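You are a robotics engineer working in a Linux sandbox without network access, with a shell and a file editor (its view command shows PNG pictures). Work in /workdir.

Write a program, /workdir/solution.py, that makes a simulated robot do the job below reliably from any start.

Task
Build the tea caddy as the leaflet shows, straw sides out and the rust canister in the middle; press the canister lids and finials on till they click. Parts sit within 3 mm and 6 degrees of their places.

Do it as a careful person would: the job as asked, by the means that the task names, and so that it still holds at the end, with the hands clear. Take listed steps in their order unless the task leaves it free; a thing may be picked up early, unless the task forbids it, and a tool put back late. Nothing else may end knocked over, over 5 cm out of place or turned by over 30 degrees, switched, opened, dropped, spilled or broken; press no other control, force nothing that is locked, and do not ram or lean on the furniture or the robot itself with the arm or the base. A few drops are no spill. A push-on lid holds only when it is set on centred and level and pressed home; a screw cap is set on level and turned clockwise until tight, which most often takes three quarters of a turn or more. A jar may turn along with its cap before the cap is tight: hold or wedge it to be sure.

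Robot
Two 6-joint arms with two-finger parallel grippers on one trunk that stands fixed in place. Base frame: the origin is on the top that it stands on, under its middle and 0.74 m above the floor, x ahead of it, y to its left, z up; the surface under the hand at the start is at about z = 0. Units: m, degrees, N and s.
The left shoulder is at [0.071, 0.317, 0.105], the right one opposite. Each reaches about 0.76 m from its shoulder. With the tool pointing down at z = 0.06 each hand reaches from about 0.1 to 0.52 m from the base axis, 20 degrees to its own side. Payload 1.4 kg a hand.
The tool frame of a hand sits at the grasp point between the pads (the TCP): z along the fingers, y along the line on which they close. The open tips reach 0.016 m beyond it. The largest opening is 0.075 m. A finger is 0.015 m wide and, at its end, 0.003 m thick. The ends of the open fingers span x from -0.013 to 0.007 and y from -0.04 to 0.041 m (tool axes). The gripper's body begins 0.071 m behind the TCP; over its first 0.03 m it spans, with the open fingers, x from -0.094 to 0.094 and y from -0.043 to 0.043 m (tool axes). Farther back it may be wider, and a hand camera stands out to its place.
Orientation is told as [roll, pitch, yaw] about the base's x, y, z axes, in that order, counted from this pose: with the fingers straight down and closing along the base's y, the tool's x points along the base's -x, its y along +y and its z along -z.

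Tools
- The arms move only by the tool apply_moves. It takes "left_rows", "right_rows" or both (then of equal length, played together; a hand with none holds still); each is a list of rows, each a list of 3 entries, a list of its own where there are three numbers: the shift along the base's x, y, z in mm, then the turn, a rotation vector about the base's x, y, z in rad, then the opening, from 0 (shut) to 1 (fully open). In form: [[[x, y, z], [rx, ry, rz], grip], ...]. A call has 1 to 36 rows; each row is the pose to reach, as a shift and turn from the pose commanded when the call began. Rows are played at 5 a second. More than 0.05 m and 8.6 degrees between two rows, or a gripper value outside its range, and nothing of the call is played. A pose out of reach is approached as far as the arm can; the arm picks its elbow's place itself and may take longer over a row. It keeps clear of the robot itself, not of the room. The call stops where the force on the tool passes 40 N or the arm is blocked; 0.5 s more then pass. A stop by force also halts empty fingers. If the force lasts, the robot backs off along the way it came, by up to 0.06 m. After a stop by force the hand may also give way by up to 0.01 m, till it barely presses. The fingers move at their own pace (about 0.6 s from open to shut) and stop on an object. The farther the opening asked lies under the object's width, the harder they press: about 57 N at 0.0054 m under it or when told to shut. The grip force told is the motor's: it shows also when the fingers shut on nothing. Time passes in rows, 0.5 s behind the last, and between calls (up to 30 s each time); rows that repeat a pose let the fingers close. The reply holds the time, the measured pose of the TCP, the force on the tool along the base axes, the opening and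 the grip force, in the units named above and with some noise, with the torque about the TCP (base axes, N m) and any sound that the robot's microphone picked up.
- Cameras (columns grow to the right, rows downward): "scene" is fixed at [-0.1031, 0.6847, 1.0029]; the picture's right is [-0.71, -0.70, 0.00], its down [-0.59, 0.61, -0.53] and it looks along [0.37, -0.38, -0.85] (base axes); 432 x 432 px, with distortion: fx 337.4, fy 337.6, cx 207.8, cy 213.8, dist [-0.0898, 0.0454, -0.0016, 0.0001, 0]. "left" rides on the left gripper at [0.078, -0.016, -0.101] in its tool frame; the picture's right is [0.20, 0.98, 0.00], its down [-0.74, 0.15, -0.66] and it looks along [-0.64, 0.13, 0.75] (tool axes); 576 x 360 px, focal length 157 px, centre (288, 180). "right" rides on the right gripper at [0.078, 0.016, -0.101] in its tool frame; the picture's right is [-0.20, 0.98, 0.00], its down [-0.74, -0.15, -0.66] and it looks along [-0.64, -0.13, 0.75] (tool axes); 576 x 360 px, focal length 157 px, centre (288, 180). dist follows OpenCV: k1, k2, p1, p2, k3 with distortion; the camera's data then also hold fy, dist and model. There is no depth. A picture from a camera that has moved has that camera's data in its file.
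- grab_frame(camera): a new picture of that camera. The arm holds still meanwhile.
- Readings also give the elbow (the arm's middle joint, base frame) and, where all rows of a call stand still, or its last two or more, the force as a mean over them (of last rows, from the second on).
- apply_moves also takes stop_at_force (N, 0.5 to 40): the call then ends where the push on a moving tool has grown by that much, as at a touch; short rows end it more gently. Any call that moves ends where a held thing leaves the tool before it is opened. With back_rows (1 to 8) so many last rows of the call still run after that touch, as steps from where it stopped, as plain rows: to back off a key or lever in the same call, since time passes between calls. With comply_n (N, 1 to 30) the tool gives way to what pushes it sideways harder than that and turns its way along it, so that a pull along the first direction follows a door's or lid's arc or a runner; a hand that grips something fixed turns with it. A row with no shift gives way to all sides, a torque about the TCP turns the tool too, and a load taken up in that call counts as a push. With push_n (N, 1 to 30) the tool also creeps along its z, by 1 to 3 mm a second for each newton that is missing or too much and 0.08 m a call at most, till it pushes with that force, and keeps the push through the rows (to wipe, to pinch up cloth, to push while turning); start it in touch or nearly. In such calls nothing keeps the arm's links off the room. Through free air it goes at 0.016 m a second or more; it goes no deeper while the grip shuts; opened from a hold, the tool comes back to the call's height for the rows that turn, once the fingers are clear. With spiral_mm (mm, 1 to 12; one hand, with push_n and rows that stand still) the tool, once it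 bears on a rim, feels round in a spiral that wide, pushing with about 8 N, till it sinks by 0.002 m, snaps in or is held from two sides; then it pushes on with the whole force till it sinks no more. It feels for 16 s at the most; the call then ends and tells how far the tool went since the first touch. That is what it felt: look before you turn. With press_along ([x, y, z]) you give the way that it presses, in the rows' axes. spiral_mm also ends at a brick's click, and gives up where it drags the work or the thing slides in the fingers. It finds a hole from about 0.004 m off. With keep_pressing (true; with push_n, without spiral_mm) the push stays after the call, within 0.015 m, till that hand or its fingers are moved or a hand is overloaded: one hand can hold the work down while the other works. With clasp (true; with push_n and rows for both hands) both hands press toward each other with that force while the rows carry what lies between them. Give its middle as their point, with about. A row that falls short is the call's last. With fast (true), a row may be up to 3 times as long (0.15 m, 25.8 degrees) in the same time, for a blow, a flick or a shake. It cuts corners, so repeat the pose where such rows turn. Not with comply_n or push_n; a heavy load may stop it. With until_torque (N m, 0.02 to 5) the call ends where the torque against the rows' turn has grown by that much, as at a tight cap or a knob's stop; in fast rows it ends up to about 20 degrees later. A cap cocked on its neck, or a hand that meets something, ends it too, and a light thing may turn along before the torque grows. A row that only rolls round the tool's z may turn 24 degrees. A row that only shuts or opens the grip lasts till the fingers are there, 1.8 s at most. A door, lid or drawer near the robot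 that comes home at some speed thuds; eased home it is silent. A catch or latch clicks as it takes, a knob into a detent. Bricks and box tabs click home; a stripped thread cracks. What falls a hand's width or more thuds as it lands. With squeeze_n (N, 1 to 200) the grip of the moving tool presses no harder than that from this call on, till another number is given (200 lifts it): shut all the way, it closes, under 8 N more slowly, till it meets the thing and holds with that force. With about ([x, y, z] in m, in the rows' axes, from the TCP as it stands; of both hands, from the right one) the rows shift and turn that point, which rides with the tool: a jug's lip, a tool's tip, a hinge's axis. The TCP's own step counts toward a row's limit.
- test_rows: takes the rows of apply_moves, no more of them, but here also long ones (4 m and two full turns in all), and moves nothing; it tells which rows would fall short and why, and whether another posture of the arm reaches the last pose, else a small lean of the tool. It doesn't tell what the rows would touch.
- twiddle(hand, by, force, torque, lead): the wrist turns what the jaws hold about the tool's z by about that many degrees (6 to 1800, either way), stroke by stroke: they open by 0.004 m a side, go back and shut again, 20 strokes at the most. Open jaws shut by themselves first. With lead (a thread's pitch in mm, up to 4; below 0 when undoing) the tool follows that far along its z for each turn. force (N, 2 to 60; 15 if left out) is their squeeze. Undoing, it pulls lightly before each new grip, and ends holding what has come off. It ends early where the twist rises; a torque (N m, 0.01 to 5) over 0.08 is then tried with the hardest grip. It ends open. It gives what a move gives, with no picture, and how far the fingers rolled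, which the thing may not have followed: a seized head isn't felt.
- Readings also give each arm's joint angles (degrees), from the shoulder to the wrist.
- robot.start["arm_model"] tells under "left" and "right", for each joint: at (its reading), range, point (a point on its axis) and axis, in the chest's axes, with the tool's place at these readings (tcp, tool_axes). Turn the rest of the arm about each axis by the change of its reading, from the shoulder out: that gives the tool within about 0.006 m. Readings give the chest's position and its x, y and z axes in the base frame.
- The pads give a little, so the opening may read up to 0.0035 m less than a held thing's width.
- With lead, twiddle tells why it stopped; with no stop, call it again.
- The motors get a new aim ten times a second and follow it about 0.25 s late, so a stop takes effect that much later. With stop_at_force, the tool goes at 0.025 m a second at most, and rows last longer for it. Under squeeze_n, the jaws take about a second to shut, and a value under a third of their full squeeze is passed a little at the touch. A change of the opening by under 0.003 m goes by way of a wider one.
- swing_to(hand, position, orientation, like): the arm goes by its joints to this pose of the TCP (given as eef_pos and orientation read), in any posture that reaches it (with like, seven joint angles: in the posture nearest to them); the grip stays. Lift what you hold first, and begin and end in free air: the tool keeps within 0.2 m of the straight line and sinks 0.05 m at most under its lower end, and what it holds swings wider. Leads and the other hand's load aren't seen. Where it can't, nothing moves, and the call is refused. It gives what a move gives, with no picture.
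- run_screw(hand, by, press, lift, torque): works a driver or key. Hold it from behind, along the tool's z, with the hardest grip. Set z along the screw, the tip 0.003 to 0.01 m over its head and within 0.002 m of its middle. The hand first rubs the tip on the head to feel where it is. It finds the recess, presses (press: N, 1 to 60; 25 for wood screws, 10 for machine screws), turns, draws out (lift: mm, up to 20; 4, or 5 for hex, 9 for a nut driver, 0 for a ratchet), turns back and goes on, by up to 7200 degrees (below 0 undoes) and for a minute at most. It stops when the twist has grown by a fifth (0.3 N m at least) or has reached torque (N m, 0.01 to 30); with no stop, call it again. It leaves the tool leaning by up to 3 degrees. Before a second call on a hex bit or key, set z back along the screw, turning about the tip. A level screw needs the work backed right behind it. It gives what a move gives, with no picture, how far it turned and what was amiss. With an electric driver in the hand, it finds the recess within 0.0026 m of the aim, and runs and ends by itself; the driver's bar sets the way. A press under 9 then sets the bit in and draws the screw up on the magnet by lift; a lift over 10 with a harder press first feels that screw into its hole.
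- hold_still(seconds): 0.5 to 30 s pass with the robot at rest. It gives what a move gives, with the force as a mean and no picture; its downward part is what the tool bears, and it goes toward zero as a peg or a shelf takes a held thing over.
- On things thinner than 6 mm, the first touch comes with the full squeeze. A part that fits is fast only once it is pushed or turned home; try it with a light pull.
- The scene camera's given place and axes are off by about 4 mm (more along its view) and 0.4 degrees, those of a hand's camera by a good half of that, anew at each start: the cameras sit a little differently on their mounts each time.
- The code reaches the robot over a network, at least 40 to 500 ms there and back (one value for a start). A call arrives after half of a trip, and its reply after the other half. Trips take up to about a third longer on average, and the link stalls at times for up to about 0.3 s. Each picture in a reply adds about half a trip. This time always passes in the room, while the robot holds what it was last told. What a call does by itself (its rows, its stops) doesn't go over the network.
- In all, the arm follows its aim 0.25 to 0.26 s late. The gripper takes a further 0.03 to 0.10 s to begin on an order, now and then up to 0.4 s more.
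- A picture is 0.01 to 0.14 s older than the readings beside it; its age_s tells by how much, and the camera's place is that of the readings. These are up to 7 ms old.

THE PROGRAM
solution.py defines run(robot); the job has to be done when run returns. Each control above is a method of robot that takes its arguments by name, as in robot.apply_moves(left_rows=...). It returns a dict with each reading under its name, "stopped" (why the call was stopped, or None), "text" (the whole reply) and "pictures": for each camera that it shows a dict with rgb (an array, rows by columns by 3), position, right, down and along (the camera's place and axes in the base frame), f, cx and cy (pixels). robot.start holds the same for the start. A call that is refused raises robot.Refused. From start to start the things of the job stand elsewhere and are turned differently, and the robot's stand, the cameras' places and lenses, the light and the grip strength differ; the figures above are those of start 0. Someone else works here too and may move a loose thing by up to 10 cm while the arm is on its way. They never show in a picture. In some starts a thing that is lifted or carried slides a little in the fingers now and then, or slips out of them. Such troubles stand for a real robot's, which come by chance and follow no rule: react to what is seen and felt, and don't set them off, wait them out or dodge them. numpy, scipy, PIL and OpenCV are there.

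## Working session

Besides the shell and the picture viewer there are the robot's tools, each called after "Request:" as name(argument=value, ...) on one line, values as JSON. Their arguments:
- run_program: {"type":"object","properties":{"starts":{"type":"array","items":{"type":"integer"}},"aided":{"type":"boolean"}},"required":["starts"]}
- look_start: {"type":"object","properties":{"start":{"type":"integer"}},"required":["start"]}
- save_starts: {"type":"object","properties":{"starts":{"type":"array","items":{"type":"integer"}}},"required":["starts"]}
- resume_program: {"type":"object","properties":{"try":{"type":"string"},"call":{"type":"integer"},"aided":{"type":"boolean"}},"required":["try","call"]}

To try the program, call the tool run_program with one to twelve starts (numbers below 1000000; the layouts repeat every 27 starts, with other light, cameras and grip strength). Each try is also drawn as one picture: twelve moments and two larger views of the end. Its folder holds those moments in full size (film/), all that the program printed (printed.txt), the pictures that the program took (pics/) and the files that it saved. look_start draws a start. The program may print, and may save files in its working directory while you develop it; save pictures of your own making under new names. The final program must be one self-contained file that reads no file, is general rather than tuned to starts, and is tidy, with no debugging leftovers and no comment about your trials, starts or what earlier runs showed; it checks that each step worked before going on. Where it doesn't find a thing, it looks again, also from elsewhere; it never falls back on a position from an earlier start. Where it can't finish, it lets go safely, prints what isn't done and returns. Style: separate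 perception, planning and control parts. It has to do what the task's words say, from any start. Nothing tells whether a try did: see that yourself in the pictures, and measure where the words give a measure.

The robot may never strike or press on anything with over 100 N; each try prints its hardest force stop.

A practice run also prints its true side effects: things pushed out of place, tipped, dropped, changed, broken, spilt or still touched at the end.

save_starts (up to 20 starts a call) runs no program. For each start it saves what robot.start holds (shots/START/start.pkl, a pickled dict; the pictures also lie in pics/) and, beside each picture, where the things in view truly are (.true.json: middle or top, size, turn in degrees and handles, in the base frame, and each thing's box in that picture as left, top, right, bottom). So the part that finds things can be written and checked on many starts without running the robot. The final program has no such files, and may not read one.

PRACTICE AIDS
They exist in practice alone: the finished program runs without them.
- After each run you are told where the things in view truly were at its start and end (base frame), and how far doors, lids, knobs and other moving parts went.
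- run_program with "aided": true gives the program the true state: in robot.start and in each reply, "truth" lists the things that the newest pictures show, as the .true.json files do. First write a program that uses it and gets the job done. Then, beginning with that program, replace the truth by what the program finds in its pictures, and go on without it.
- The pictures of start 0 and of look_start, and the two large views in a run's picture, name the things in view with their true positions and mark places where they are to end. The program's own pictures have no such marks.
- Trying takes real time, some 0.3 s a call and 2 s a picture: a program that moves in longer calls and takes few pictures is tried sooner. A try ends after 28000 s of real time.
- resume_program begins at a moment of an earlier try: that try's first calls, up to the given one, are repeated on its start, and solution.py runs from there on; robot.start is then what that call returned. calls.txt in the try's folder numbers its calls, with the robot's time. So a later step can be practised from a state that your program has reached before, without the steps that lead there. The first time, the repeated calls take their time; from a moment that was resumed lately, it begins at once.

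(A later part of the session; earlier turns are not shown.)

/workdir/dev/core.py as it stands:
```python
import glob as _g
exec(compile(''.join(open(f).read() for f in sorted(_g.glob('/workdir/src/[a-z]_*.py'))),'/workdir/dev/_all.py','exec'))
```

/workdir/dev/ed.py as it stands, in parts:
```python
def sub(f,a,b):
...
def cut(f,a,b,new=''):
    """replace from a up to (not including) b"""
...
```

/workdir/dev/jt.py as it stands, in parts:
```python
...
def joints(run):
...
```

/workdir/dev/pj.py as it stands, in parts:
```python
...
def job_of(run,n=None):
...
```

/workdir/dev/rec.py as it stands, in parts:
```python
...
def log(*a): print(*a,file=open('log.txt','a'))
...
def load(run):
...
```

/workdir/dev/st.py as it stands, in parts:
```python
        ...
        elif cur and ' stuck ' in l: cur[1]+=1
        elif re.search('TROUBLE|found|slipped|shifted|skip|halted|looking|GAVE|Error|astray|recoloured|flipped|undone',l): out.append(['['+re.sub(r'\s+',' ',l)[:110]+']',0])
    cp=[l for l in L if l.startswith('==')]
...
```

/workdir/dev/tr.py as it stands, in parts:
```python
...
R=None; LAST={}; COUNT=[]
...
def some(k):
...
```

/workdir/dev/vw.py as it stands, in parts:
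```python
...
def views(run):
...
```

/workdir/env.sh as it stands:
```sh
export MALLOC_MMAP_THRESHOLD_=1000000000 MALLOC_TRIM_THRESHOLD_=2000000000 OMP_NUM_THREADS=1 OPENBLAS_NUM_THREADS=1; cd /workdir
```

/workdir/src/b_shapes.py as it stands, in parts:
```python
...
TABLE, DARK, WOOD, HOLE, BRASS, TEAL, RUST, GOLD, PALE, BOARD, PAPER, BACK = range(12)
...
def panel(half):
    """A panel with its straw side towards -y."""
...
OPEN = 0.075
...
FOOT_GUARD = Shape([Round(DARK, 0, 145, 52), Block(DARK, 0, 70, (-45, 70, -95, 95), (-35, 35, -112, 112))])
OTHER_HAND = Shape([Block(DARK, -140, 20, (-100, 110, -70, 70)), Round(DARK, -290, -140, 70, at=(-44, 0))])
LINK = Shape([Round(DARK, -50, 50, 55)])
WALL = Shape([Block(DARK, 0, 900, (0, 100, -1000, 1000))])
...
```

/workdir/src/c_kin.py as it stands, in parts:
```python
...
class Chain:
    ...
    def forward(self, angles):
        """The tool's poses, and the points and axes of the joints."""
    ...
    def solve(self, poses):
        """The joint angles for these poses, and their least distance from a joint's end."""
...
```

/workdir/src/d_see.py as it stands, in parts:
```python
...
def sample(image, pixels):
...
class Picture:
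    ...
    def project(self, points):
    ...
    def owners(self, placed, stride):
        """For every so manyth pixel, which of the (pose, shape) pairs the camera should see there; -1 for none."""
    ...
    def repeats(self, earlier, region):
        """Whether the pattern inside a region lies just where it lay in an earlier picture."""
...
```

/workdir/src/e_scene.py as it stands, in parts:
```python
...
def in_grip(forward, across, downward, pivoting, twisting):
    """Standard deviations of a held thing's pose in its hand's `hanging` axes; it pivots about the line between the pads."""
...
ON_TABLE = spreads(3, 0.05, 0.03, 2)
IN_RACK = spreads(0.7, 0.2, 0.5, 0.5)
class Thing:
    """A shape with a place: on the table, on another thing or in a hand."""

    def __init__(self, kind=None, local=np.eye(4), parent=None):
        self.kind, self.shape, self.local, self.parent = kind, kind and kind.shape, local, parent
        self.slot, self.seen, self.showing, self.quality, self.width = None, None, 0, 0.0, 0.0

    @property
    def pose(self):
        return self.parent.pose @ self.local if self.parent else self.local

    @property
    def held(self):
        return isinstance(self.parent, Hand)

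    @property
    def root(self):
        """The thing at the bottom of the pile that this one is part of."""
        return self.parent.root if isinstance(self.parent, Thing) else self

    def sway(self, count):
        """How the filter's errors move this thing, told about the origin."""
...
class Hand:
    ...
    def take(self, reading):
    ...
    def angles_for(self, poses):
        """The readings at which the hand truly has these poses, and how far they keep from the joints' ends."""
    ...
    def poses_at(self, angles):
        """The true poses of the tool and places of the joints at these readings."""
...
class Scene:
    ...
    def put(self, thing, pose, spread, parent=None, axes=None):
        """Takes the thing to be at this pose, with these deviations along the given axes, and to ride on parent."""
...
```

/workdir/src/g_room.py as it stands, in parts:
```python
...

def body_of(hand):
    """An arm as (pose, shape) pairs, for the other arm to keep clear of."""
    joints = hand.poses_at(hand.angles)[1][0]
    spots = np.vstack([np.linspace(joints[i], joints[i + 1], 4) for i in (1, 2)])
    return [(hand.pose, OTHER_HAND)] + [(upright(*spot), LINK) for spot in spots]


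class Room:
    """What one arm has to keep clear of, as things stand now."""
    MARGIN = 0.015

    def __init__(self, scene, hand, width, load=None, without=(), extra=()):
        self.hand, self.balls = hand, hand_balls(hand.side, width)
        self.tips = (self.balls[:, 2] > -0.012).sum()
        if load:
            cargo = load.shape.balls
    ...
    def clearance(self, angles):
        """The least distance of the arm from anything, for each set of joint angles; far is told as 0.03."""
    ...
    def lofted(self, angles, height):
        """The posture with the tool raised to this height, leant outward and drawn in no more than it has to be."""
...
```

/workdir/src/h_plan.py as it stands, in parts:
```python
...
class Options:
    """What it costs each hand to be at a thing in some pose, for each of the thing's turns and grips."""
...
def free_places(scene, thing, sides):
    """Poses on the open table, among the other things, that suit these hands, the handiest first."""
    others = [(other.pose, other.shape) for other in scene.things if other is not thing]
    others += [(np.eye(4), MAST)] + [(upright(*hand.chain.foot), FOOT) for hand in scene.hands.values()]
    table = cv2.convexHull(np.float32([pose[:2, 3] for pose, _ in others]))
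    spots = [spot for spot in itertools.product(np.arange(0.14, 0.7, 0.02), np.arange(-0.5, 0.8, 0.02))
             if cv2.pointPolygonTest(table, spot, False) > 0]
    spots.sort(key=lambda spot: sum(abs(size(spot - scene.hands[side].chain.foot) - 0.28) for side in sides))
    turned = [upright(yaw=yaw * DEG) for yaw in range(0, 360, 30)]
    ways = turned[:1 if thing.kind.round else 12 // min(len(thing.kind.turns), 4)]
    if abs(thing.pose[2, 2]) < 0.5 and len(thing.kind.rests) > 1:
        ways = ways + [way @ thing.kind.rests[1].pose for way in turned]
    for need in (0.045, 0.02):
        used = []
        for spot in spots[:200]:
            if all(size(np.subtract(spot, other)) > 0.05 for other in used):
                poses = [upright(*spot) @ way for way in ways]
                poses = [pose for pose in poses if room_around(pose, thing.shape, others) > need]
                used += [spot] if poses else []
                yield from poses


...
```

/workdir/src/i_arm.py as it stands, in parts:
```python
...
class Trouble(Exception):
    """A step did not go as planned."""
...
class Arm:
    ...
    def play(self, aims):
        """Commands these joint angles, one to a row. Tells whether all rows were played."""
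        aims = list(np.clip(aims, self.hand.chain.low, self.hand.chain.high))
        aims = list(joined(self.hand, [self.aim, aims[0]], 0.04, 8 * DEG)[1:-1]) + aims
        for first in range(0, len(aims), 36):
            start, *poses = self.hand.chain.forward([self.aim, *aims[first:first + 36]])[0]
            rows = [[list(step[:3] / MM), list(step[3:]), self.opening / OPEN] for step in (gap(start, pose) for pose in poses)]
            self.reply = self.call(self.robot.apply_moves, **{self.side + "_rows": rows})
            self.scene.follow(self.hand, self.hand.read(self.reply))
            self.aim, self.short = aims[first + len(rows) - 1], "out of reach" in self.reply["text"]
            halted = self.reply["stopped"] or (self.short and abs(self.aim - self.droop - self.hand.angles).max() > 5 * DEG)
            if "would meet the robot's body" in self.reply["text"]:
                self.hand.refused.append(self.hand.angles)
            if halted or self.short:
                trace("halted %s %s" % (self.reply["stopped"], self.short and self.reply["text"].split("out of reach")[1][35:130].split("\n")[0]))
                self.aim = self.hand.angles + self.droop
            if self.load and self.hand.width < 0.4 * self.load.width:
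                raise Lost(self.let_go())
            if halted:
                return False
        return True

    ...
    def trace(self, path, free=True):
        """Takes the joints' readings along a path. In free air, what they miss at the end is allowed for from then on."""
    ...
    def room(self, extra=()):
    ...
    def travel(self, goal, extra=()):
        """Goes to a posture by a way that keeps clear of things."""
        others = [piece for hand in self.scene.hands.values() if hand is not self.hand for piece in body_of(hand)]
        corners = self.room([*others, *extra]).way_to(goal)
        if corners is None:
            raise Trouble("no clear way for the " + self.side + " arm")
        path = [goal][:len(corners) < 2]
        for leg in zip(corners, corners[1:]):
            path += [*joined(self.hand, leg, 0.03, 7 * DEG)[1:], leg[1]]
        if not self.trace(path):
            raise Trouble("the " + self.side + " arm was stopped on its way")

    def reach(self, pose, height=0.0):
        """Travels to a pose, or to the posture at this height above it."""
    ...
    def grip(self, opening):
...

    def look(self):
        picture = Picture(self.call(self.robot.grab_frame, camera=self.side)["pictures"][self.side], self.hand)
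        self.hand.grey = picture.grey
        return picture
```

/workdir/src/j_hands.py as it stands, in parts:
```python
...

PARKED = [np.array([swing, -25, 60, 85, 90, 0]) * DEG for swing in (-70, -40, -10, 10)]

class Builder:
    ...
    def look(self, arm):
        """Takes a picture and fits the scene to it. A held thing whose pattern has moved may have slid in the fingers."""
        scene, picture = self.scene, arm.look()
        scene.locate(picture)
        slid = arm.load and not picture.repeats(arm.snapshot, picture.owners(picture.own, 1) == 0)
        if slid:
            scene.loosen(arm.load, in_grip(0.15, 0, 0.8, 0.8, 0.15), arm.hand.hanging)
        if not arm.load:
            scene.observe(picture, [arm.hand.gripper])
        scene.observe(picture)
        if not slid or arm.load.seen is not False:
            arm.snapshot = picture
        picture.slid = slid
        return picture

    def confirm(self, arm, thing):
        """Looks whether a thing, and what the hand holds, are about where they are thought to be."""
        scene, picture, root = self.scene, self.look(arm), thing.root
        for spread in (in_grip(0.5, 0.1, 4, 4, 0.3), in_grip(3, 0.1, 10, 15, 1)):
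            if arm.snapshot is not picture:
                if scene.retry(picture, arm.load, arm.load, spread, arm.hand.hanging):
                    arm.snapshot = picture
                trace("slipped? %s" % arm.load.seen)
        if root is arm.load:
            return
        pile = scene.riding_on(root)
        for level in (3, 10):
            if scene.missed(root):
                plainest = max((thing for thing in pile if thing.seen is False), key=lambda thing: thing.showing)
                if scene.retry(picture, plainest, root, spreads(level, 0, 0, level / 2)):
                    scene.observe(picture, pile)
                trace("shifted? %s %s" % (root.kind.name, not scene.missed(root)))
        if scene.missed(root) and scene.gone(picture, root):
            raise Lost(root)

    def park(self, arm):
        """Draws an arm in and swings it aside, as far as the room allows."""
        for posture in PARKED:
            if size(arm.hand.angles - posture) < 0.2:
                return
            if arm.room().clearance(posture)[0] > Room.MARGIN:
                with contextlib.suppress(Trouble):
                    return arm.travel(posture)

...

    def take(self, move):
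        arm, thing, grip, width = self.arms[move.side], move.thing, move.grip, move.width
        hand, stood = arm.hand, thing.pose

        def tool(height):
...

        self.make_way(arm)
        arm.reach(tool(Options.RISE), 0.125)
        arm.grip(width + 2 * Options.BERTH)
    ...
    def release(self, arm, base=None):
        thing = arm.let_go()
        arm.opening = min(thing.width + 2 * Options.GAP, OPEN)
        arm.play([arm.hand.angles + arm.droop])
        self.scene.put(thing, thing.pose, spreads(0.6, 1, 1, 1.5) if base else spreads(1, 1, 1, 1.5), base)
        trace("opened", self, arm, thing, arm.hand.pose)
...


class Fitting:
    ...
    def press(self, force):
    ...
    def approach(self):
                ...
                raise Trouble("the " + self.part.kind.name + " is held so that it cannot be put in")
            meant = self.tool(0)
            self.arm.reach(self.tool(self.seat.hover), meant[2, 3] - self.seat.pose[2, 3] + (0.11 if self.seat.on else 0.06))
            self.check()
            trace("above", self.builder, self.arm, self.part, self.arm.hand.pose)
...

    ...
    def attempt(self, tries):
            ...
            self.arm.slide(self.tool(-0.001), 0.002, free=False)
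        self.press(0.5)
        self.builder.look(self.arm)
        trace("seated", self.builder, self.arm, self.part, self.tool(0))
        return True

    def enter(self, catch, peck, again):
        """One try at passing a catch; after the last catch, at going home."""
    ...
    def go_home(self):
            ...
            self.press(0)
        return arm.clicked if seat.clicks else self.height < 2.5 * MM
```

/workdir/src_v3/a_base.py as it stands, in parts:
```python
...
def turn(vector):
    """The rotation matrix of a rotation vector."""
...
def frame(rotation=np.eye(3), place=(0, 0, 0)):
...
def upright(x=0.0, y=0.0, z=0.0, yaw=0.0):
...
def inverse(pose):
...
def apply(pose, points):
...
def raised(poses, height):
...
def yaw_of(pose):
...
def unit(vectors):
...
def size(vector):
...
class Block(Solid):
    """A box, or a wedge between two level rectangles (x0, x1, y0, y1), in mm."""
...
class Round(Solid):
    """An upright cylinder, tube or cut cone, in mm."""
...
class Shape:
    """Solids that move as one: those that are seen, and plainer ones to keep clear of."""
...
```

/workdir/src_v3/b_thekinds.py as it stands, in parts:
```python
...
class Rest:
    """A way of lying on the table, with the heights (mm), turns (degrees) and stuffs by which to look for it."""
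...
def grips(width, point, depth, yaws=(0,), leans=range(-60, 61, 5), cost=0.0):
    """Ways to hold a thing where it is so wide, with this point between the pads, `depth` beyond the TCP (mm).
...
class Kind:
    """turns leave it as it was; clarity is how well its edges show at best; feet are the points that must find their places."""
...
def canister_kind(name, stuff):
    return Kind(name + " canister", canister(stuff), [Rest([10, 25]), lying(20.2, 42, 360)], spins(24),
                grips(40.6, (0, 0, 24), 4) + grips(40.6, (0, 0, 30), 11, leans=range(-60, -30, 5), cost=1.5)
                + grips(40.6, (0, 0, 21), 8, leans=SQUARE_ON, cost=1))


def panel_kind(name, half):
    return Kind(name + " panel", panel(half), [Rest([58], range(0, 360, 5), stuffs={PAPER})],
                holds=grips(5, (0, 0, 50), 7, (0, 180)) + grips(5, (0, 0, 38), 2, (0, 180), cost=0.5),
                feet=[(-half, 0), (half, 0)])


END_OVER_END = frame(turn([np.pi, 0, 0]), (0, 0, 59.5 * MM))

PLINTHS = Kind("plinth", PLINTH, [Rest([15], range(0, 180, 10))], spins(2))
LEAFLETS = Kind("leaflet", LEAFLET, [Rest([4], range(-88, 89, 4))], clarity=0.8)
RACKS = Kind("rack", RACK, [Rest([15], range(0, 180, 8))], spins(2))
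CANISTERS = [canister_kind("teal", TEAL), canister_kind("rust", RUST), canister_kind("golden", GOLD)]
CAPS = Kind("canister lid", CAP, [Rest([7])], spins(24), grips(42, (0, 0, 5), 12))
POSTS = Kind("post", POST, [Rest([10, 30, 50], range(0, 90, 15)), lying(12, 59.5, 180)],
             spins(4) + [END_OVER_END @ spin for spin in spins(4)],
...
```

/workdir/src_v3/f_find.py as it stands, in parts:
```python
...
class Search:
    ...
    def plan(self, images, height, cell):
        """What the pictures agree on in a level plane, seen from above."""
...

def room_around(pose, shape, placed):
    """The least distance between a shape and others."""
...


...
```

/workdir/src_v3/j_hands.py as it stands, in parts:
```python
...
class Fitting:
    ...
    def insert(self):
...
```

```bash
cd /workdir; . ./env.sh; cat > dev/t4.py <<'E'
from vw import *
np.set_printoptions(precision=2,suppress=True,linewidth=200)
import sys
def corr(a,b,region,er,sig=1.2):
    rows, columns = np.nonzero(cv2.erode(region.astype(np.uint8), np.ones((er, er)), borderValue=0))
    old, new = (np.dstack(np.gradient(cv2.GaussianBlur(p.tint, (0, 0), sig), axis=(0, 1))) for p in (a, b))
    ok=(rows>3)&(rows<355)&(columns>3)&(columns<571); rows,columns=rows[ok],columns[ok]
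    v=[unit(old[rows, columns].ravel()) @ unit(new[rows + i, columns + j].ravel()) for i, j in itertools.product((0, -2, 2), repeat=2)]
    return len(rows),round(float(v[0]),2),round(float(max(v[1:])),2)
def corner(p):
    k,pose,_=p.things[p.held]; half=k.shape.hull[0].corners[:,0].max()-.0006
    V=inverse(p.camera)@pose; ends=apply(V,[(s*half,0,.0585) for s in (1,-1)]); s=(1,-1)[int(np.argmax((inverse(p.hp)@pose@np.array([[half,0,.0585,1],[-half,0,.0585,1]]).T)[0]))]
    return V,s,half
for run in sys.argv[1:]:
  first=None
  for p in views(run):
    if p.held is None or 'panel' not in p.things[p.held][0].name: first=None; continue
    if first is None: first=p; V,s,half=corner(p); uv=p.project(apply(V,[(s*(half+d*MM),0,.0585) for d in np.arange(-8,8.1,.5)]))
    own=[p.placed[p.held],p.placed[-1]]; reg=p.owners(own,1)==0
    L=sample(p.image.mean(-1),uv); g=-np.gradient(L); i=np.argmax(g)
    print(run,p.n,p.tag,p.things[p.held][0].name[:5],corr(first,p,reg,5),corr(first,p,reg,3),'end %.1f %.0f/%.0f'%(i/2-8,L[4],L[-5]),'px/mm %.1f'%(size(uv[0]-uv[-1])/16))
E
python dev/t4.py 022_start62 022_start64 022_start72 019_start50
```

```text
022_start62 362 lifted long  (878, 1.0, 0.97) (1160, 1.0, 0.96) end 0.0 198/154 px/mm 2.4
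022_start62 365 above long  (831, 0.8, 0.86) (1111, 0.62, 0.68) end 0.5 197/124 px/mm 2.4
022_start62 368 entry long  (822, 0.8, 0.86) (1103, 0.65, 0.7) end 1.0 180/82 px/mm 2.4
022_start62 374 stuck long  (827, 0.79, 0.86) (1108, 0.66, 0.71) end 1.0 169/61 px/mm 2.4
022_start62 377 entry2 long  (826, 0.79, 0.86) (1107, 0.65, 0.69) end 1.0 160/80 px/mm 2.4
022_start62 377 entry2 long  (826, 0.79, 0.86) (1107, 0.65, 0.69) end 1.0 160/80 px/mm 2.4
022_start62 385 seated long  (830, 0.78, 0.85) (1111, 0.67, 0.71) end 7.0 162/83 px/mm 2.4
022_start62 402 lifted long  (1174, 1.0, 0.96) (1481, 1.0, 0.94) end 0.0 182/137 px/mm 2.6
022_start62 404 above long  (1124, 0.91, 0.92) (1429, 0.81, 0.75) end 0.0 184/66 px/mm 2.6
022_start62 407 entry long  (1102, 0.9, 0.92) (1407, 0.82, 0.8) end 2.0 156/81 px/mm 2.6
022_start62 413 seated long  (1088, 0.78, 0.84) (1393, 0.73, 0.79) end 0.0 169/35 px/mm 2.6
022_start62 429 lifted short (463, 1.0, 0.97) (652, 1.0, 0.96) end 0.0 182/150 px/mm 1.6
022_start62 431 above short (463, -0.07, 0.17) (651, 0.06, 0.27) end 0.0 206/78 px/mm 1.6
022_start62 434 entry short (282, 0.75, 0.68) (421, 0.57, 0.49) end 0.0 192/44 px/mm 1.6
022_start62 437 above short (268, 0.71, 0.76) (405, 0.55, 0.57) end 0.0 161/104 px/mm 1.6
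022_start62 442 seated short (259, 0.77, 0.8) (393, 0.61, 0.61) end 6.0 153/105 px/mm 1.6
022_start62 457 lifted short (469, 1.0, 0.92) (656, 1.0, 0.93) end 0.0 163/76 px/mm 1.6
022_start62 459 above short (469, 0.29, 0.29) (656, 0.26, 0.27) end 0.0 201/89 px/mm 1.6
022_start62 462 entry2 short (469, 0.28, 0.29) (656, 0.29, 0.29) end 0.0 192/49 px/mm 1.6
022_start62 462 entry2 short (469, 0.28, 0.29) (656, 0.29, 0.29) end 0.0 192/49 px/mm 1.6
022_start62 467 seated short (454, 0.5, 0.56) (640, 0.42, 0.4) end -0.5 191/59 px/mm 1.6
022_start62 483 lifted short (465, 1.0, 0.89) (652, 1.0, 0.88) end 0.0 112/42 px/mm 1.6
022_start62 485 above short (468, 0.44, 0.4) (654, 0.49, 0.45) end 0.5 205/160 px/mm 1.6
022_start62 488 entry short (471, 0.47, 0.48) (656, 0.52, 0.51) end 0.5 201/42 px/mm 1.6
022_start62 495 stuck short (470, 0.44, 0.47) (655, 0.48, 0.49) end 0.5 203/36 px/mm 1.6
022_start62 498 entry2 short (469, 0.43, 0.46) (654, 0.47, 0.48) end 0.5 209/43 px/mm 1.6
022_start62 498 entry2 short (469, 0.43, 0.46) (654, 0.47, 0.48) end 0.5 209/43 px/mm 1.6
022_start62 503 seated short (466, 0.44, 0.4) (652, 0.5, 0.46) end 0.0 199/56 px/mm 1.6
022_start64 433 lifted long  (1044, 1.0, 0.95) (1323, 1.0, 0.95) end -0.5 183/132 px/mm 2.3
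022_start64 435 above long  (1045, 0.95, 0.92) (1324, 0.9, 0.85) end -0.5 200/135 px/mm 2.3
022_start64 438 entry long  (1035, 0.89, 0.87) (1314, 0.85, 0.8) end -0.5 224/156 px/mm 2.3
022_start64 446 seated long  (1034, 0.88, 0.86) (1312, 0.78, 0.77) end -0.5 212/28 px/mm 2.3
022_start64 460 lifted long  (1158, 1.0, 0.94) (1453, 1.0, 0.94) end 0.0 194/132 px/mm 2.3
022_start64 462 above long  (1129, 0.38, 0.39) (1420, 0.32, 0.33) end 0.0 160/96 px/mm 2.3
022_start64 465 entry long  (1128, 0.26, 0.33) (1419, 0.23, 0.26) end 0.0 132/28 px/mm 2.3
022_start64 472 seated long  (1126, 0.72, 0.69) (1417, 0.62, 0.6) end 0.0 142/35 px/mm 2.3
022_start64 487 lifted short (514, 1.0, 0.95) (697, 1.0, 0.95) end 0.0 157/111 px/mm 1.5
022_start64 489 above short (502, 0.87, 0.82) (683, 0.73, 0.64) end 0.0 178/73 px/mm 1.5
022_start64 492 entry2 short (497, 0.9, 0.86) (677, 0.78, 0.69) end 0.0 199/67 px/mm 1.5
022_start64 492 entry2 short (497, 0.9, 0.86) (677, 0.78, 0.69) end 0.0 199/67 px/mm 1.5
022_start64 497 seated short (494, 0.53, 0.61) (674, 0.51, 0.57) end -2.0 173/54 px/mm 1.5
022_start64 512 lifted short (458, 1.0, 0.96) (633, 1.0, 0.95) end 0.0 173/141 px/mm 1.5
022_start64 515 above short (462, -0.38, 0.05) (635, -0.34, -0.08) end -1.0 97/52 px/mm 1.5
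022_start64 520 seated short (453, -0.16, -0.02) (626, -0.18, -0.01) end -0.5 95/7 px/mm 1.5
022_start64 534 lifted short (518, 1.0, 0.95) (703, 1.0, 0.95) end 0.5 215/156 px/mm 1.5
022_start64 536 above short (513, 0.72, 0.78) (697, 0.59, 0.65) end 0.5 216/80 px/mm 1.5
022_start64 539 entry short (511, 0.54, 0.6) (696, 0.48, 0.53) end 0.5 182/67 px/mm 1.5
022_start64 546 stuck short (509, 0.51, 0.56) (694, 0.46, 0.5) end 0.5 193/61 px/mm 1.5
022_start64 549 entry short (512, 0.52, 0.6) (697, 0.45, 0.52) end 0.5 209/73 px/mm 1.5
022_start64 557 seated short (512, 0.15, 0.13) (697, 0.18, 0.16) end 0.5 181/57 px/mm 1.5
022_start72 470 lifted long  (1440, 1.0, 0.95) (1770, 1.0, 0.94) end 0.0 166/124 px/mm 2.6
022_start72 472 above long  (1441, 0.74, 0.73) (1770, 0.7, 0.67) end 0.0 233/168 px/mm 2.6
022_start72 475 entry long  (1439, 0.81, 0.8) (1768, 0.76, 0.74) end 0.0 225/156 px/mm 2.6
022_start72 483 seated long  (1442, 0.8, 0.76) (1770, 0.69, 0.66) end 0.0 216/27 px/mm 2.6
022_start72 502 lifted short (590, 1.0, 0.96) (788, 1.0, 0.95) end 0.0 169/149 px/mm 1.5
022_start72 504 above short (592, 0.91, 0.87) (790, 0.8, 0.77) end 0.0 155/98 px/mm 1.5
022_start72 507 entry short (594, 0.92, 0.88) (792, 0.81, 0.79) end 0.0 149/80 px/mm 1.5
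022_start72 514 seated short (591, 0.57, 0.56) (789, 0.52, 0.48) end -0.5 154/53 px/mm 1.5
022_start72 534 lifted long  (1873, 1.0, 0.94) (2221, 1.0, 0.93) end 0.0 205/132 px/mm 3.0
022_start72 536 above long  (1840, 0.4, 0.41) (2184, 0.4, 0.36) end 0.0 224/86 px/mm 3.0
022_start72 539 entry long  (1846, 0.37, 0.39) (2190, 0.36, 0.34) end 0.0 230/86 px/mm 3.0
022_start72 546 seated long  (1861, 0.73, 0.68) (2207, 0.65, 0.63) end -0.5 210/56 px/mm 3.0
022_start72 563 lifted short (595, 1.0, 0.95) (793, 1.0, 0.94) end 0.0 164/161 px/mm 1.5
022_start72 565 above short (589, -0.08, 0.15) (786, -0.02, 0.23) end 0.0 216/68 px/mm 1.5
022_start72 570 seated short (589, 0.07, 0.23) (787, 0.03, 0.24) end 0.0 221/41 px/mm 1.5
022_start72 586 lifted short (544, 1.0, 0.95) (732, 1.0, 0.95) end 1.0 192/122 px/mm 1.5
022_start72 588 above short (547, 0.55, 0.59) (737, 0.46, 0.49) end 1.0 212/103 px/mm 1.5
022_start72 591 entry short (548, 0.35, 0.35) (738, 0.3, 0.3) end 1.0 223/90 px/mm 1.5
022_start72 597 stuck short (550, 0.41, 0.41) (740, 0.35, 0.34) end 1.0 215/86 px/mm 1.5
022_start72 600 entry short (549, 0.43, 0.46) (739, 0.36, 0.38) end 1.0 219/86 px/mm 1.5
022_start72 607 seated short (549, 0.04, 0.07) (739, 0.08, 0.08) end 0.0 219/65 px/mm 1.5
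022_start72 626 lifted short (523, 1.0, 0.82) (710, 1.0, 0.83) end 2.5 197/24 px/mm 1.5
022_start72 628 above short (512, 0.56, 0.5) (697, 0.58, 0.52) end 2.5 211/102 px/mm 1.5
022_start72 631 entry2 short (518, 0.38, 0.4) (703, 0.44, 0.41) end 2.5 211/101 px/mm 1.5
022_start72 631 entry2 short (518, 0.38, 0.4) (703, 0.44, 0.41) end 2.5 211/101 px/mm 1.5
022_start72 636 seated short (518, 0.76, 0.73) (703, 0.75, 0.72) end 2.5 211/62 px/mm 1.5
019_start50 603 lifted long  (1354, 1.0, 0.95) (1659, 1.0, 0.95) end 0.0 197/146 px/mm 2.5
019_start50 605 above long  (1314, 0.82, 0.79) (1616, 0.7, 0.65) end 0.5 154/119 px/mm 2.5
019_start50 608 entry long  (1308, 0.82, 0.8) (1610, 0.69, 0.66) end 0.5 167/119 px/mm 2.5
019_start50 616 seated long  (1302, 0.77, 0.79) (1604, 0.7, 0.72) end 0.0 146/45 px/mm 2.5
019_start50 631 lifted long  (1426, 1.0, 0.92) (1736, 1.0, 0.9) end 0.5 137/40 px/mm 2.5
019_start50 633 above long  (1368, 0.51, 0.5) (1678, 0.5, 0.49) end 1.0 183/50 px/mm 2.5
019_start50 636 entry long  (1373, 0.31, 0.32) (1683, 0.32, 0.32) end 1.0 189/79 px/mm 2.5
019_start50 645 seated long  (1371, -0.06, -0.02) (1681, 0.05, 0.07) end 0.5 183/29 px/mm 2.5
019_start50 659 lifted short (416, 1.0, 0.88) (576, 1.0, 0.87) end 0.0 172/35 px/mm 1.6
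019_start50 661 above short (411, 0.06, 0.34) (569, 0.23, 0.37) end 0.0 210/113 px/mm 1.6
019_start50 664 entry short (413, 0.55, 0.55) (572, 0.55, 0.56) end 0.0 213/112 px/mm 1.6
019_start50 671 seated short (407, 0.05, 0.3) (565, 0.15, 0.32) end 0.5 217/53 px/mm 1.6
019_start50 685 lifted short (375, 1.0, 0.97) (524, 1.0, 0.95) end 0.5 182/120 px/mm 1.5
019_start50 687 above short (369, 0.94, 0.94) (516, 0.87, 0.86) end 0.5 217/157 px/mm 1.5
019_start50 690 entry short (362, 0.96, 0.94) (508, 0.9, 0.87) end 0.5 208/122 px/mm 1.5
019_start50 698 seated short (355, 0.82, 0.94) (499, 0.77, 0.85) end 0.0 227/82 px/mm 1.5
```

```bash
cd /workdir; . ./env.sh; cp -r src src_v4; cat > dev/t5.py <<'E'
from pj import *
np.set_printoptions(precision=0,suppress=True,linewidth=200)
job=job_of('022_start62'); sc=job.scene; h=sc.hands['left']
for l,e in ((-25,60),(-10,55),(0,45),(10,40),(20,30),(20,25),(30,20)):
  for p in (85,50):
    q=np.array([-70,l,e,p,90,0])*DEG; t,j=h.poses_at(q); print(l,e,p,'tool',t[0,:3,3]*1000,'z',t[0,:3,2]*10,'elbow',j[0,2]*1000,'wrist',j[0,3]*1000,h.chain.solve(h.chain.forward(q)[0])[1]/DEG, [round(job.arms['left'].room().clearance(np.r_[s*DEG,q[1:]])[0]*1000) for s in (-130,-100,-70,-40,-10,10)])
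for run in ('022_start62','022_start64','022_start72','022_start65','019_start50','019_start56','019_start45'):
    job=job_of(run); print(run,[p[:2,3]*1000 for p,_ in job.scene.walls],[yaw_of(p)/DEG//1 for p,_ in job.scene.walls],[t.pose[:2,3]*1000 for t in job.scene.things if t.kind is LEAFLETS],job.plinth.pose[:2,3]*1000)
E
python dev/t5.py; cat dev/ed.py
```

```text
-25 60 85 tool [120. 480. 432.] z [ 3.  8. -5.] elbow [ 22. 214. 344.] wrist [ 51. 298. 580.] [3.] [30, 30, 30, 30, 30, 30]
-25 60 50 tool [136. 527. 570.] z [4. 9. 1.] elbow [ 22. 214. 344.] wrist [ 51. 298. 580.] [29.] [30, 30, 30, 30, 30, 30]
-10 55 85 tool [148. 552. 402.] z [ 3.  7. -6.] elbow [ 45. 276. 365.] wrist [ 89. 398. 582.] [3.] [30, 30, 30, 30, 30, 30]
-10 55 50 tool [172. 621. 528.] z [ 4.  9. -0.] elbow [ 45. 276. 365.] wrist [ 89. 398. 582.] [24.] [30, 30, 30, 30, 30, 30]
0 45 85 tool [164. 595. 405.] z [ 3.  7. -6.] elbow [ 62. 319. 369.] wrist [105. 441. 585.] [3.] [30, 30, 30, 30, 30, 30]
0 45 50 tool [189. 664. 532.] z [ 4.  9. -0.] elbow [ 62. 319. 369.] wrist [105. 441. 585.] [14.] [30, 30, 30, 30, 30, 30]
10 40 85 tool [181. 640. 375.] z [ 3.  7. -7.] elbow [ 78. 362. 364.] wrist [129. 501. 569.] [3.] [30, 30, 30, 30, 30, 30]
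10 40 50 tool [210. 720. 494.] z [ 4.  9. -1.] elbow [ 78. 362. 364.] wrist [129. 502. 568.] [9.] [30, -28, -17, 30, 30, 30]
20 30 85 tool [197. 682. 362.] z [ 3.  7. -7.] elbow [ 94. 404. 352.] wrist [145. 543. 556.] [-0.] [30, 8, 14, 30, 30, 30]
20 30 50 tool [226. 761. 482.] z [ 4.  9. -1.] elbow [ 94. 404. 352.] wrist [145. 543. 556.] [-0.] [25, -53, -51, 30, 30, 30]
20 25 85 tool [196. 680. 388.] z [ 3.  7. -6.] elbow [ 94. 404. 352.] wrist [138. 526. 568.] [-1.] [30, 16, 23, 30, 30, 30]
20 25 50 tool [221. 749. 514.] z [ 4.  9. -0.] elbow [ 94. 404. 352.] wrist [138. 526. 568.] [-1.] [30, -51, -46, 30, 30, 30]
30 20 85 tool [212. 721. 342.] z [ 3.  7. -7.] elbow [109. 443. 332.] wrist [160. 582. 536.] [-2.] [30, -33, -25, 30, 30, 30]
30 20 50 tool [241. 800. 461.] z [ 4.  9. -1.] elbow [109. 443. 332.] wrist [160. 582. 536.] [-2.] [-7, -63, -59, 30, 30, 30]
022_start62 [array([768.,  87.]), array([293., 729.])] [np.float64(-2.0), np.float64(88.0)] [array([578.,  92.])] [230. 138.]
022_start64 [array([744., 170.]), array([234., 809.])] [np.float64(1.0), np.float64(91.0)] [array([554., 164.])] [377. 249.]
022_start72 [array([621., -83.]), array([685., 685.])] [np.float64(-45.0), np.float64(45.0)] [array([485.,  50.])] [350. 199.]
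022_start65 [array([757., 285.]), array([251., 831.])] [np.float64(1.0), np.float64(91.0)] [array([567., 280.])] [320. 269.]
019_start50 [array([752., 231.]), array([250., 827.])] [np.float64(1.0), np.float64(91.0)] [array([562., 228.])] [327. 187.]
019_start56 [array([768., 179.]), array([291., 809.])] [np.float64(-2.0), np.float64(88.0)] [array([578., 183.])] [232. 227.]
019_start45 [array([624., -78.]), array([688., 694.])] [np.float64(-44.0), np.float64(46.0)] [array([487.,  53.])] [349. 196.]
def sub(f,a,b):
    f='/workdir/'+f; s=open(f).read(); assert s.count(a)==1,(f,a,s.count(a)); open(f,'w').write(s.replace(a,b))
def cut(f,a,b,new=''):
    """replace from a up to (not including) b"""
    f='/workdir/'+f; s=open(f).read(); assert s.count(a)==1,(f,a,s.count(a)); i=s.index(a); j=s.index(b,i+1) if b else len(s); open(f,'w').write(s[:i]+new+s[j:])
```

```bash
cd /workdir; . ./env.sh; cat > /tmp/e1.py <<'E'
import sys; sys.path.insert(0,'/workdir/dev')
from ed import *
# --- shapes
sub('src/b_shapes.py','''OTHER_HAND = Shape([Block(DARK, -140, 20, (-100, 110, -70, 70)), Round(DARK, -290, -140, 70, at=(-44, 0))])
LINK = Shape([Round(DARK, -50, 50, 55)])''','''OTHER_HAND = Shape([Block(DARK, -140, 25, (-115, 120, -82, 82)), Round(DARK, -290, -140, 75, at=(-44, 0))])
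LINK = Shape([Round(DARK, -55, 55, 65)])''')
# --- kinds
sub('src/b_thekinds.py','''                grips(40.6, (0, 0, 24), 4) + grips(40.6, (0, 0, 30), 11, leans=range(-60, -30, 5), cost=1.5)
''','''                grips(40.6, (0, 0, 27), 5) + grips(40.6, (0, 0, 24), 4, cost=0.4)
                + grips(40.6, (0, 0, 30), 11, leans=range(-60, -30, 5), cost=1.5)
''')
cut('src/b_thekinds.py','def panel_kind','END_OVER_END =','''def panel_kind(name, half):
    """A panel that has fallen flat is taken by its long edges and stood on its end, and from there set upright."""
    on_end = frame(turn([0, np.pi / 2, 0]), (-29.5 * MM, 0, half * MM))
    flat = [frame(turn([way * np.pi / 2, 0, 0]), (0, way * 29.5 * MM, 2.5 * MM)) for way in (1, -1)]
    rests = [Rest([58], range(0, 360, 5), stuffs={PAPER}), Rest([2 * half - 1], range(0, 360, 10), on_end, {PAPER}),
             Rest([5], range(0, 180, 6), flat[0], {BACK, PALE}), Rest([5], range(0, 180, 6), flat[1], {TEAL})]
    edgewise = [(inverse(pose) @ tool, width, cost) for pose in flat
                for tool, width, cost in grips(59, (half - 20, 0, 4), 12, (0, 180), range(-60, 61, 10))]
    return Kind(name + " panel", panel(half), rests, [np.eye(4), frame(turn([0, np.pi, 0]), (0, 0, 59 * MM))],
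                grips(5, (0, 0, 50), 7, (0, 180)) + grips(5, (0, 0, 38), 2, (0, 180), cost=0.5) + edgewise,
                feet=[(-half, 0), (half, 0)])


''')
# --- planning
sub('src/h_plan.py','''    ways = turned[:1 if thing.kind.round else 12 // min(len(thing.kind.turns), 4)]
    if abs(thing.pose[2, 2]) < 0.5 and len(thing.kind.rests) > 1:''','''    ways = turned[:1 if thing.kind.round else 12 // (thing.kind.turns[:, 2, 2] > 0).sum()]
    if abs(thing.pose[2, 2]) < 0.5 and len(thing.kind.rests) > 1:''')
cut('src/g_room.py','def body_of','class Room','''def body_of(hand, angles):
    """An arm in some posture as (pose, shape) pairs, for the other arm to keep clear of."""
    (tool,), (joints,) = hand.poses_at(angles)
    spots = np.vstack([np.linspace(joints[i], joints[i + 1], 4) for i in (1, 2)])
    return [(tool, OTHER_HAND)] + [(upright(*spot), LINK) for spot in spots]


''')
# --- arm
sub('src/i_arm.py','''"would meet the robot's body" in''','''"would meet" in''')
sub('src/i_arm.py','''for piece in body_of(hand)]''','''for piece in body_of(hand, hand.angles)]''')
sub('src/i_arm.py','''        if corners is None:
''','''        if corners is None:
            self.hand.refused.append(goal)
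''')
sub('src/i_arm.py','''    def look(self):''','''    def open_around(self, width):
        """Opens the fingers off a thing of this width. If they jam between other things, they close a little again."""
        self.opening = min(width + 2 * Options.GAP, OPEN)
        self.play([self.hand.angles + self.droop] * 2)
        if self.hand.width < self.opening - 2 * MM:
            trace("jammed %.1f" % (self.hand.width / MM))
            self.grip(max(self.hand.width - 2 * MM, width + 0.5 * MM))

    def look(self):''')
# --- builder
sub('src/j_hands.py','''PARKED = [np.array([swing, -25, 60, 85, 90, 0]) * DEG for swing in (-70, -40, -10, 10)]''',
'''PARKED = np.array([(swing, lift, elbow, 82, 90, 0) for lift, elbow in ((-25, 60), (10, 48)) for swing in (-70, -40, -120, -10)]) * DEG''')
cut('src/j_hands.py','    def park(self, arm):','    def take(self, move):','''    def park(self, arm, extra=()):
        """Draws an arm up and swings it aside, as far as the room allows."""
        for posture in PARKED[np.argsort(-np.minimum(arm.room(extra).clearance(PARKED), 0.028), kind="stable")]:
            with contextlib.suppress(Trouble):
                return size(arm.hand.angles - posture) < 0.2 or arm.travel(posture)

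    def make_way(self, arm, *tools):
        """Parks the other arm clear of where this one is, and of where it will be with its tool at or above these poses."""
        postures = [arm.room().lofted(arm.hand.angles_for(tool)[0][0], tool[2, 3] + more) for tool in tools for more in (0, 0.11)]
        for other in self.arms.values():
            if other is not arm and not other.load:
                self.park(other, [piece for angles in [arm.hand.angles, *postures] for piece in body_of(arm.hand, angles)])

''')
sub('src/j_hands.py','''        self.make_way(arm)
        arm.reach(tool(Options.RISE), 0.125)''','''        self.make_way(arm, tool(0))
        arm.reach(tool(Options.RISE), 0.125)''')
sub('src/j_hands.py','''        arm.opening = min(thing.width + 2 * Options.GAP, OPEN)
        arm.play([arm.hand.angles + arm.droop])
''','''        arm.open_around(thing.width)
''')
sub('src/j_hands.py','''            meant = self.tool(0)
''','''            meant = self.tool(0)
            self.builder.make_way(self.arm, meant)
''')
sub('src/j_hands.py','''        slid = arm.load and not picture.repeats(arm.snapshot, picture.owners(picture.own, 1) == 0)
''','''        slid = arm.load and not arm.load.edge_on and not picture.repeats(arm.snapshot, picture.owners(picture.own, 1) == 0)
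''')
sub('src/j_hands.py','''        if root is arm.load:
            return
''','''        if root is arm.load:
            return
        if arm.load and arm.load.edge_on and has_slid(picture, arm.load):
            raise Trouble("the " + arm.load.kind.name + " has slid in the fingers")
''')
sub('src/e_scene.py','''    @property
    def root(self):''','''    @property
    def edge_on(self):
        """Whether a held thing is so thin that its hand's camera sees little but its edge."""
        return self.width < 0.006

    @property
    def root(self):''')
sub('src/f_find.py','''def room_around(''','''def has_slid(picture, panel):
    """Whether the bright top edge of a held panel plainly ends elsewhere than it should, at the end nearer the camera."""
    view, beyond = inverse(picture.camera) @ panel.pose, np.arange(-20, 20.1, 0.5) * MM
    corner = min(panel.shape.hull[0].corners * (1, 0, 1), key=lambda corner: size(apply(view, corner)))
    pixels = picture.project(apply(view, corner + np.outer(beyond, (np.sign(corner[0]), 0, 0))))
    light = np.log(sample(picture.image, pixels).mean(-1) + 10)
    drops = light[:-4] - light[4:]
    trace("end %.2f %.2f at %.1f" % (drops[abs(beyond[2:-2]) < 3 * MM].max(), drops.max(), beyond[2:-2][drops.argmax()] / MM))
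    return drops[abs(beyond[2:-2]) < 3 * MM].max() < 0.05 and drops.max() > 0.15


def room_around(''')
E
python /tmp/e1.py; cat > dev/t4.py <<'E'
from vw import *
import core
core.trace=lambda s: print(s,end=' ')
class T: pass
for run in sys.argv[1:]:
  for p in views(run):
    if p.held is None or 'panel' not in p.things[p.held][0].name or p.tag in('seated','entry2'): continue
    t=T(); t.pose=p.things[p.held][1]; t.shape=p.things[p.held][0].shape
    print(run[-2:],p.n,p.tag[:2],end=' '); r=has_slid(p,t); pose=t.pose; core.trace=lambda s:None; o=''
    for st in ((0,0,-5,0),(0,0,-9,0),(5,0,0,0),(-5,0,0,0),(0,0,-4,8),(0,0,-4,-8)):
        D=frame(turn([0,st[3]*DEG,0]),(st[0]*MM,0,-st[2]*MM)); t.pose=p.hp@inverse(D)@inverse(p.hp)@pose; o+='.X'[int(has_slid(p,t))]
    core.trace=lambda s: print(s,end=' '); print('SLID'*int(r),o,end=' | ' )
E
python dev/t4.py 022_start62 022_start64 022_start72 019_start50 019_start56 017_start7 017_start6| fold -w 200
```

```text
62 362 li end 0.27 0.27 at -0.5  ..XX.. | 62 365 ab end 0.49 0.49 at -0.5  ..XX.. | 62 368 en end 0.91 0.91 at 0.0  ..X... | 62 374 st end 0.87 0.87 at 0.0  ..XX.. | 62 402 li end 0.41 0.41 at -0.5  .
.XX.X | 62 404 ab end 0.42 0.42 at 0.0  ..X... | 62 407 en end 0.80 0.80 at 1.5  ..X... | 62 429 li end 0.44 0.86 at 15.5  ..XX.. | 62 431 ab end 1.08 1.08 at -0.5  ..X... | 62 434 en end 1.00 1.00 at
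 2.0  .XX..X | 62 437 ab end 0.19 0.19 at 1.5  .XX..X | 62 457 li end 0.37 0.41 at 6.5  ..X..X | 62 459 ab end 1.02 1.02 at -0.5  ..XX.X | 62 483 li end 0.78 0.78 at 0.0  ..X..X | 62 485 ab end 1.00 1
.00 at 0.0  ..X..X | 62 488 en end 0.99 0.99 at 0.0  ..X..X | 62 495 st end 1.01 1.01 at 0.0  ..X... | 64 433 li end 0.42 0.42 at -1.5  ...X.X | 64 435 ab end 0.49 0.49 at -1.5  ..X... | 64 438 en end
 0.51 0.51 at -1.0  ..X... | 64 460 li end 0.46 0.46 at -0.5  ..XX.X | 64 462 ab end 0.95 0.95 at -1.0  ..X... | 64 465 en end 0.93 0.93 at -1.0  ..X... | 64 487 li end 0.57 0.81 at 17.0  ..XX.. | 64 
489 ab end 0.35 0.35 at -0.5  ..X... | 64 512 li end 0.42 0.78 at 12.5  ..XX.. | 64 515 ab end 0.30 0.30 at -1.0  ...... | 64 534 li end 0.49 0.49 at 0.0  ..XX.. | 64 536 ab end 0.40 0.54 at 5.0  ..X.
.. | 64 539 en end 0.32 0.66 at 5.5  ..X... | 64 546 st end 0.31 1.23 at 5.5  ..X... | 64 549 en end 0.29 1.08 at 5.5  ..X... | 72 470 li end 0.47 0.47 at -0.5  ..XX.X | 72 472 ab end 0.60 0.60 at -0.
5  ..XX.X | 72 475 en end 0.60 0.60 at -0.5  ..X... | 72 502 li end 0.48 0.48 at 0.0  ..XX.. | 72 504 ab end 0.27 0.27 at -0.5  ..X... | 72 507 en end 0.27 0.31 at 4.5  ..X... | 72 534 li end 0.46 0.4
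6 at 0.0  ..XX.. | 72 536 ab end 1.06 1.06 at -0.5  ..X... | 72 539 en end 1.00 1.00 at -0.5  ..X..X | 72 563 li end 0.44 0.44 at -0.5  ..XX.. | 72 565 ab end 0.81 0.81 at -0.5  ..X... | 72 586 li end
 0.90 0.90 at 0.5  ..XX.. | 72 588 ab end 0.30 1.15 at 11.0  ..X... | 72 591 en end 0.28 0.75 at 8.5  .XX... | 72 597 st end 0.31 0.73 at 7.0  ..X... | 72 600 en end 0.28 0.63 at 7.5  .XX... | 72 626 
li end 1.37 1.37 at 2.5  ...... | 72 628 ab end 0.32 1.26 at 14.0  ..X... | 50 603 li end 0.44 0.44 at -0.5  ..XX.X | 50 605 ab end 0.32 0.32 at 0.5  ..XX.. | 50 608 en end 0.41 0.41 at 0.5  ..XX.. | 
50 631 li end 1.41 1.41 at 0.5  ..XX.. | 50 633 ab end 1.39 1.39 at 1.0  ..X... | 50 636 en end 1.01 1.01 at 1.0  ..X... | 50 659 li end 1.18 1.18 at -0.5  ...... | 50 661 ab end 0.54 0.54 at -0.5  ..
X... | 50 664 en end 0.53 0.53 at -0.5  ..X... | 50 685 li end 0.43 0.43 at 0.0  ..XX.. | 50 687 ab end 0.34 0.34 at -0.5  ..XX.. | 50 690 en end 0.34 0.34 at -0.5  ..X... | 56 404 li end 0.59 0.59 at
 0.0  ..XX.X | 56 407 ab end 0.90 0.90 at -0.5  ..X... | 56 410 en end 0.89 0.89 at -0.5  ..X... | 56 431 li end 0.88 0.88 at 0.0  ..X... | 56 433 ab end 0.42 0.57 at 13.0  ..X..X | 56 436 en end 0.44
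 0.53 at 6.5  ..X..X | 56 441 st end 0.42 0.55 at 6.5  ..X..X | 56 444 en end 0.45 0.49 at 7.0  ..X..X | 56 467 li end 0.64 1.02 at 16.0  ..XX.. | 56 469 ab end 0.55 0.55 at -0.5  ..X..X | 56 472 en e
nd 0.45 0.45 at -0.5  ..X..X | 56 494 li end 0.89 0.89 at 0.0  ..XX.X | 56 496 ab end 0.81 1.24 at 16.0  ...... | 56 499 en end 0.94 1.84 at 14.0  ..X... | 
```

```bash
cd /workdir; . ./env.sh; cat > /tmp/e2.py <<'E'
import sys; sys.path.insert(0,'/workdir/dev')
from ed import *
cut('src/f_find.py','def has_slid','def room_around(')
sub('src/j_hands.py','''        if arm.load and arm.load.edge_on and has_slid(picture, arm.load):
            raise Trouble("the " + arm.load.kind.name + " has slid in the fingers")
''','')
sub('src/e_scene.py','''so thin that its hand's camera sees little but its edge."""''','''so thin that its hand's camera sees too little of it to tell how it has slid."""''')
sub('src/j_hands.py','''        return arm.clicked if seat.clicks else self.height < 2.5 * MM''','''        return arm.clicked if seat.clicks else self.height < max(2.5 * MM, 0.22 * seat.catches[-1])''')
sub('src/j_hands.py','''        self.press(0.5)
''','''        self.press(0.5)
        if self.height > 2.5 * MM:  # It has come to rest early, so it has slid down in the fingers.
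            trace("slid down %.1f" % (self.height / MM))
            hand = self.arm.hand
            self.scene.put(self.part, raised(self.part.pose, -self.height), in_grip(1, 0.2, 2, 2, 0.4), hand, hand.hanging)
''')
open('/workdir/dev/tr.py','a').write('''
def dropping(spots,k=1):
    """drop the next parts over these spots (None: a free place), then go on"""
    def then(job):
        orig=Job.set_down; left=list(spots); seen=[]
        def sd(self,arm,seat):
            if not left or arm.load in seen: return orig(self,arm,seat)
            spot=left.pop(0); seen.append(arm.load)
            if spot is None: spot=next(free_places(self.scene,arm.load,[arm.side]))[:2,3]
            elif isinstance(spot,str): spot=apply(self.plinth.pose,eval(spot))[:2]
            tool=arm.hand.pose.copy(); a=np.arctan2(*(spot-arm.hand.chain.foot)[::-1])-np.arctan2(*(tool[:2,3]-arm.hand.chain.foot)[::-1])
            tool=frame(turn([0,0,a])@tool[:3,:3],(*spot,0.1)); arm.reach(tool,0.17); log(R.n,'DROP at',arm.load.pose[:3,3]*1000)
            arm.opening=OPEN; arm.play([arm.aim,arm.aim+np.r_[.04,0,0,0,0,0],arm.aim+np.r_[.08,0,0,0,0,0]]); arm.grip(0)
        Job.set_down=sd; some(k)(job)
    return then
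''')
sub('dev/st.py',"'TROUBLE|found","'TROUBLE|jammed|slid down|DROP|found")
E
python /tmp/e2.py; cat > dev/t6.py <<'E'
from pj import *
np.set_printoptions(precision=1,suppress=True,linewidth=200)
job=job_of('022_start64',int(sys.argv[1])); sc=job.scene
seats=[s for s in dict(job.steps)['panels'] if not s.done]
for kind in PANELS.values():
  for rest in (2,3):
    for yaw in (0,50,100,140):
      t=[t for t in sc.things if t.kind is kind and t.parent and t.parent.kind is RACKS][0]; keep=t.pose,t.parent
      spot=next(free_places(sc,t,['left']))[:2,3]; sc.put(t,upright(*spot,0,yaw*DEG)@kind.rests[rest].pose,ON_TABLE); o=[]; t0=time.time()
      for _ in range(5):
        m=plan(sc,[t],seats,0,job.draws)
        if m is None: o.append('FAIL'); break
        l1=np.degrees(np.arccos(-(m.thing.pose@m.grip)[2,2].clip(-1,1)))
        o.append(f"{m.side[0]} w{m.width*1000:.0f} lean{l1:.0f} cost {m.cost:.1f} -> {m.seat.pose[:3,3]*1000} up {m.seat.pose[2,2]:.0f}")
        if m.seat.on: break
        sc.put(t,m.seat.pose,ON_TABLE)
      print(kind.name,rest,yaw,spot,'%.0fs'%(time.time()-t0),' | '.join(o)); sc.put(t,keep[0],IN_RACK,keep[1])
E
grep -E "^== |^move" runs/022_start64/log.txt | grep -B1 panel | cut -c1-140 | head -4; python dev/t6.py $(grep -E "^== |^move" runs/022_start64/log.txt | grep -B1 panel | head -1 | awk '{print $3}')
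```

```text
== checkpoint 422 t=652 cpu=122 real=902
move ('left', 'long panel', array([244.0, 475.0,   4.0]), 'to', array([326.0, 247.0,  18.0]), '', 'cost 0.4 lean 0')
== checkpoint 449 t=687 cpu=127 real=951
move ('left', 'long panel', array([284.0, 473.0,   5.0]), 'to', array([426.0, 252.0,  18.0]), '', 'cost 1.5 lean 5')
short panel 2 0 [0.3 0.4] 0s FAIL
short panel 2 50 [0.3 0.4] 25s FAIL
short panel 2 100 [0.3 0.4] 25s FAIL
short panel 2 140 [0.3 0.4] 25s FAIL
short panel 3 0 [0.3 0.4] 1s FAIL
short panel 3 50 [0.3 0.4] 24s FAIL
short panel 3 100 [0.3 0.4] 25s FAIL
short panel 3 140 [0.3 0.4] 25s FAIL
long panel 2 0 [0.3 0.4] 28s FAIL
long panel 2 50 [0.3 0.4] 26s FAIL
long panel 2 100 [0.3 0.4] 1s FAIL
long panel 2 140 [0.3 0.4] 53s l w59 lean30 cost 44.3 -> [245.2 294.5  71.0] up 0 | l w5 lean45 cost 9.2 -> [240.0 200.0   0.0] up 1 | l w5 lean0 cost 0.4 -> [326.5 246.9  18.0] up 1
long panel 3 0 [0.3 0.4] 26s FAIL
long panel 3 50 [0.3 0.4] 27s FAIL
long panel 3 100 [0.3 0.4] 1s FAIL
long panel 3 140 [0.3 0.4] 54s l w59 lean30 cost 43.7 -> [274.8 345.5  71.0] up 0 | l w5 lean45 cost 8.6 -> [240.0 200.0   0.0] up 1 | l w5 lean0 cost 0.2 -> [326.5 246.9  18.0] up 1
```

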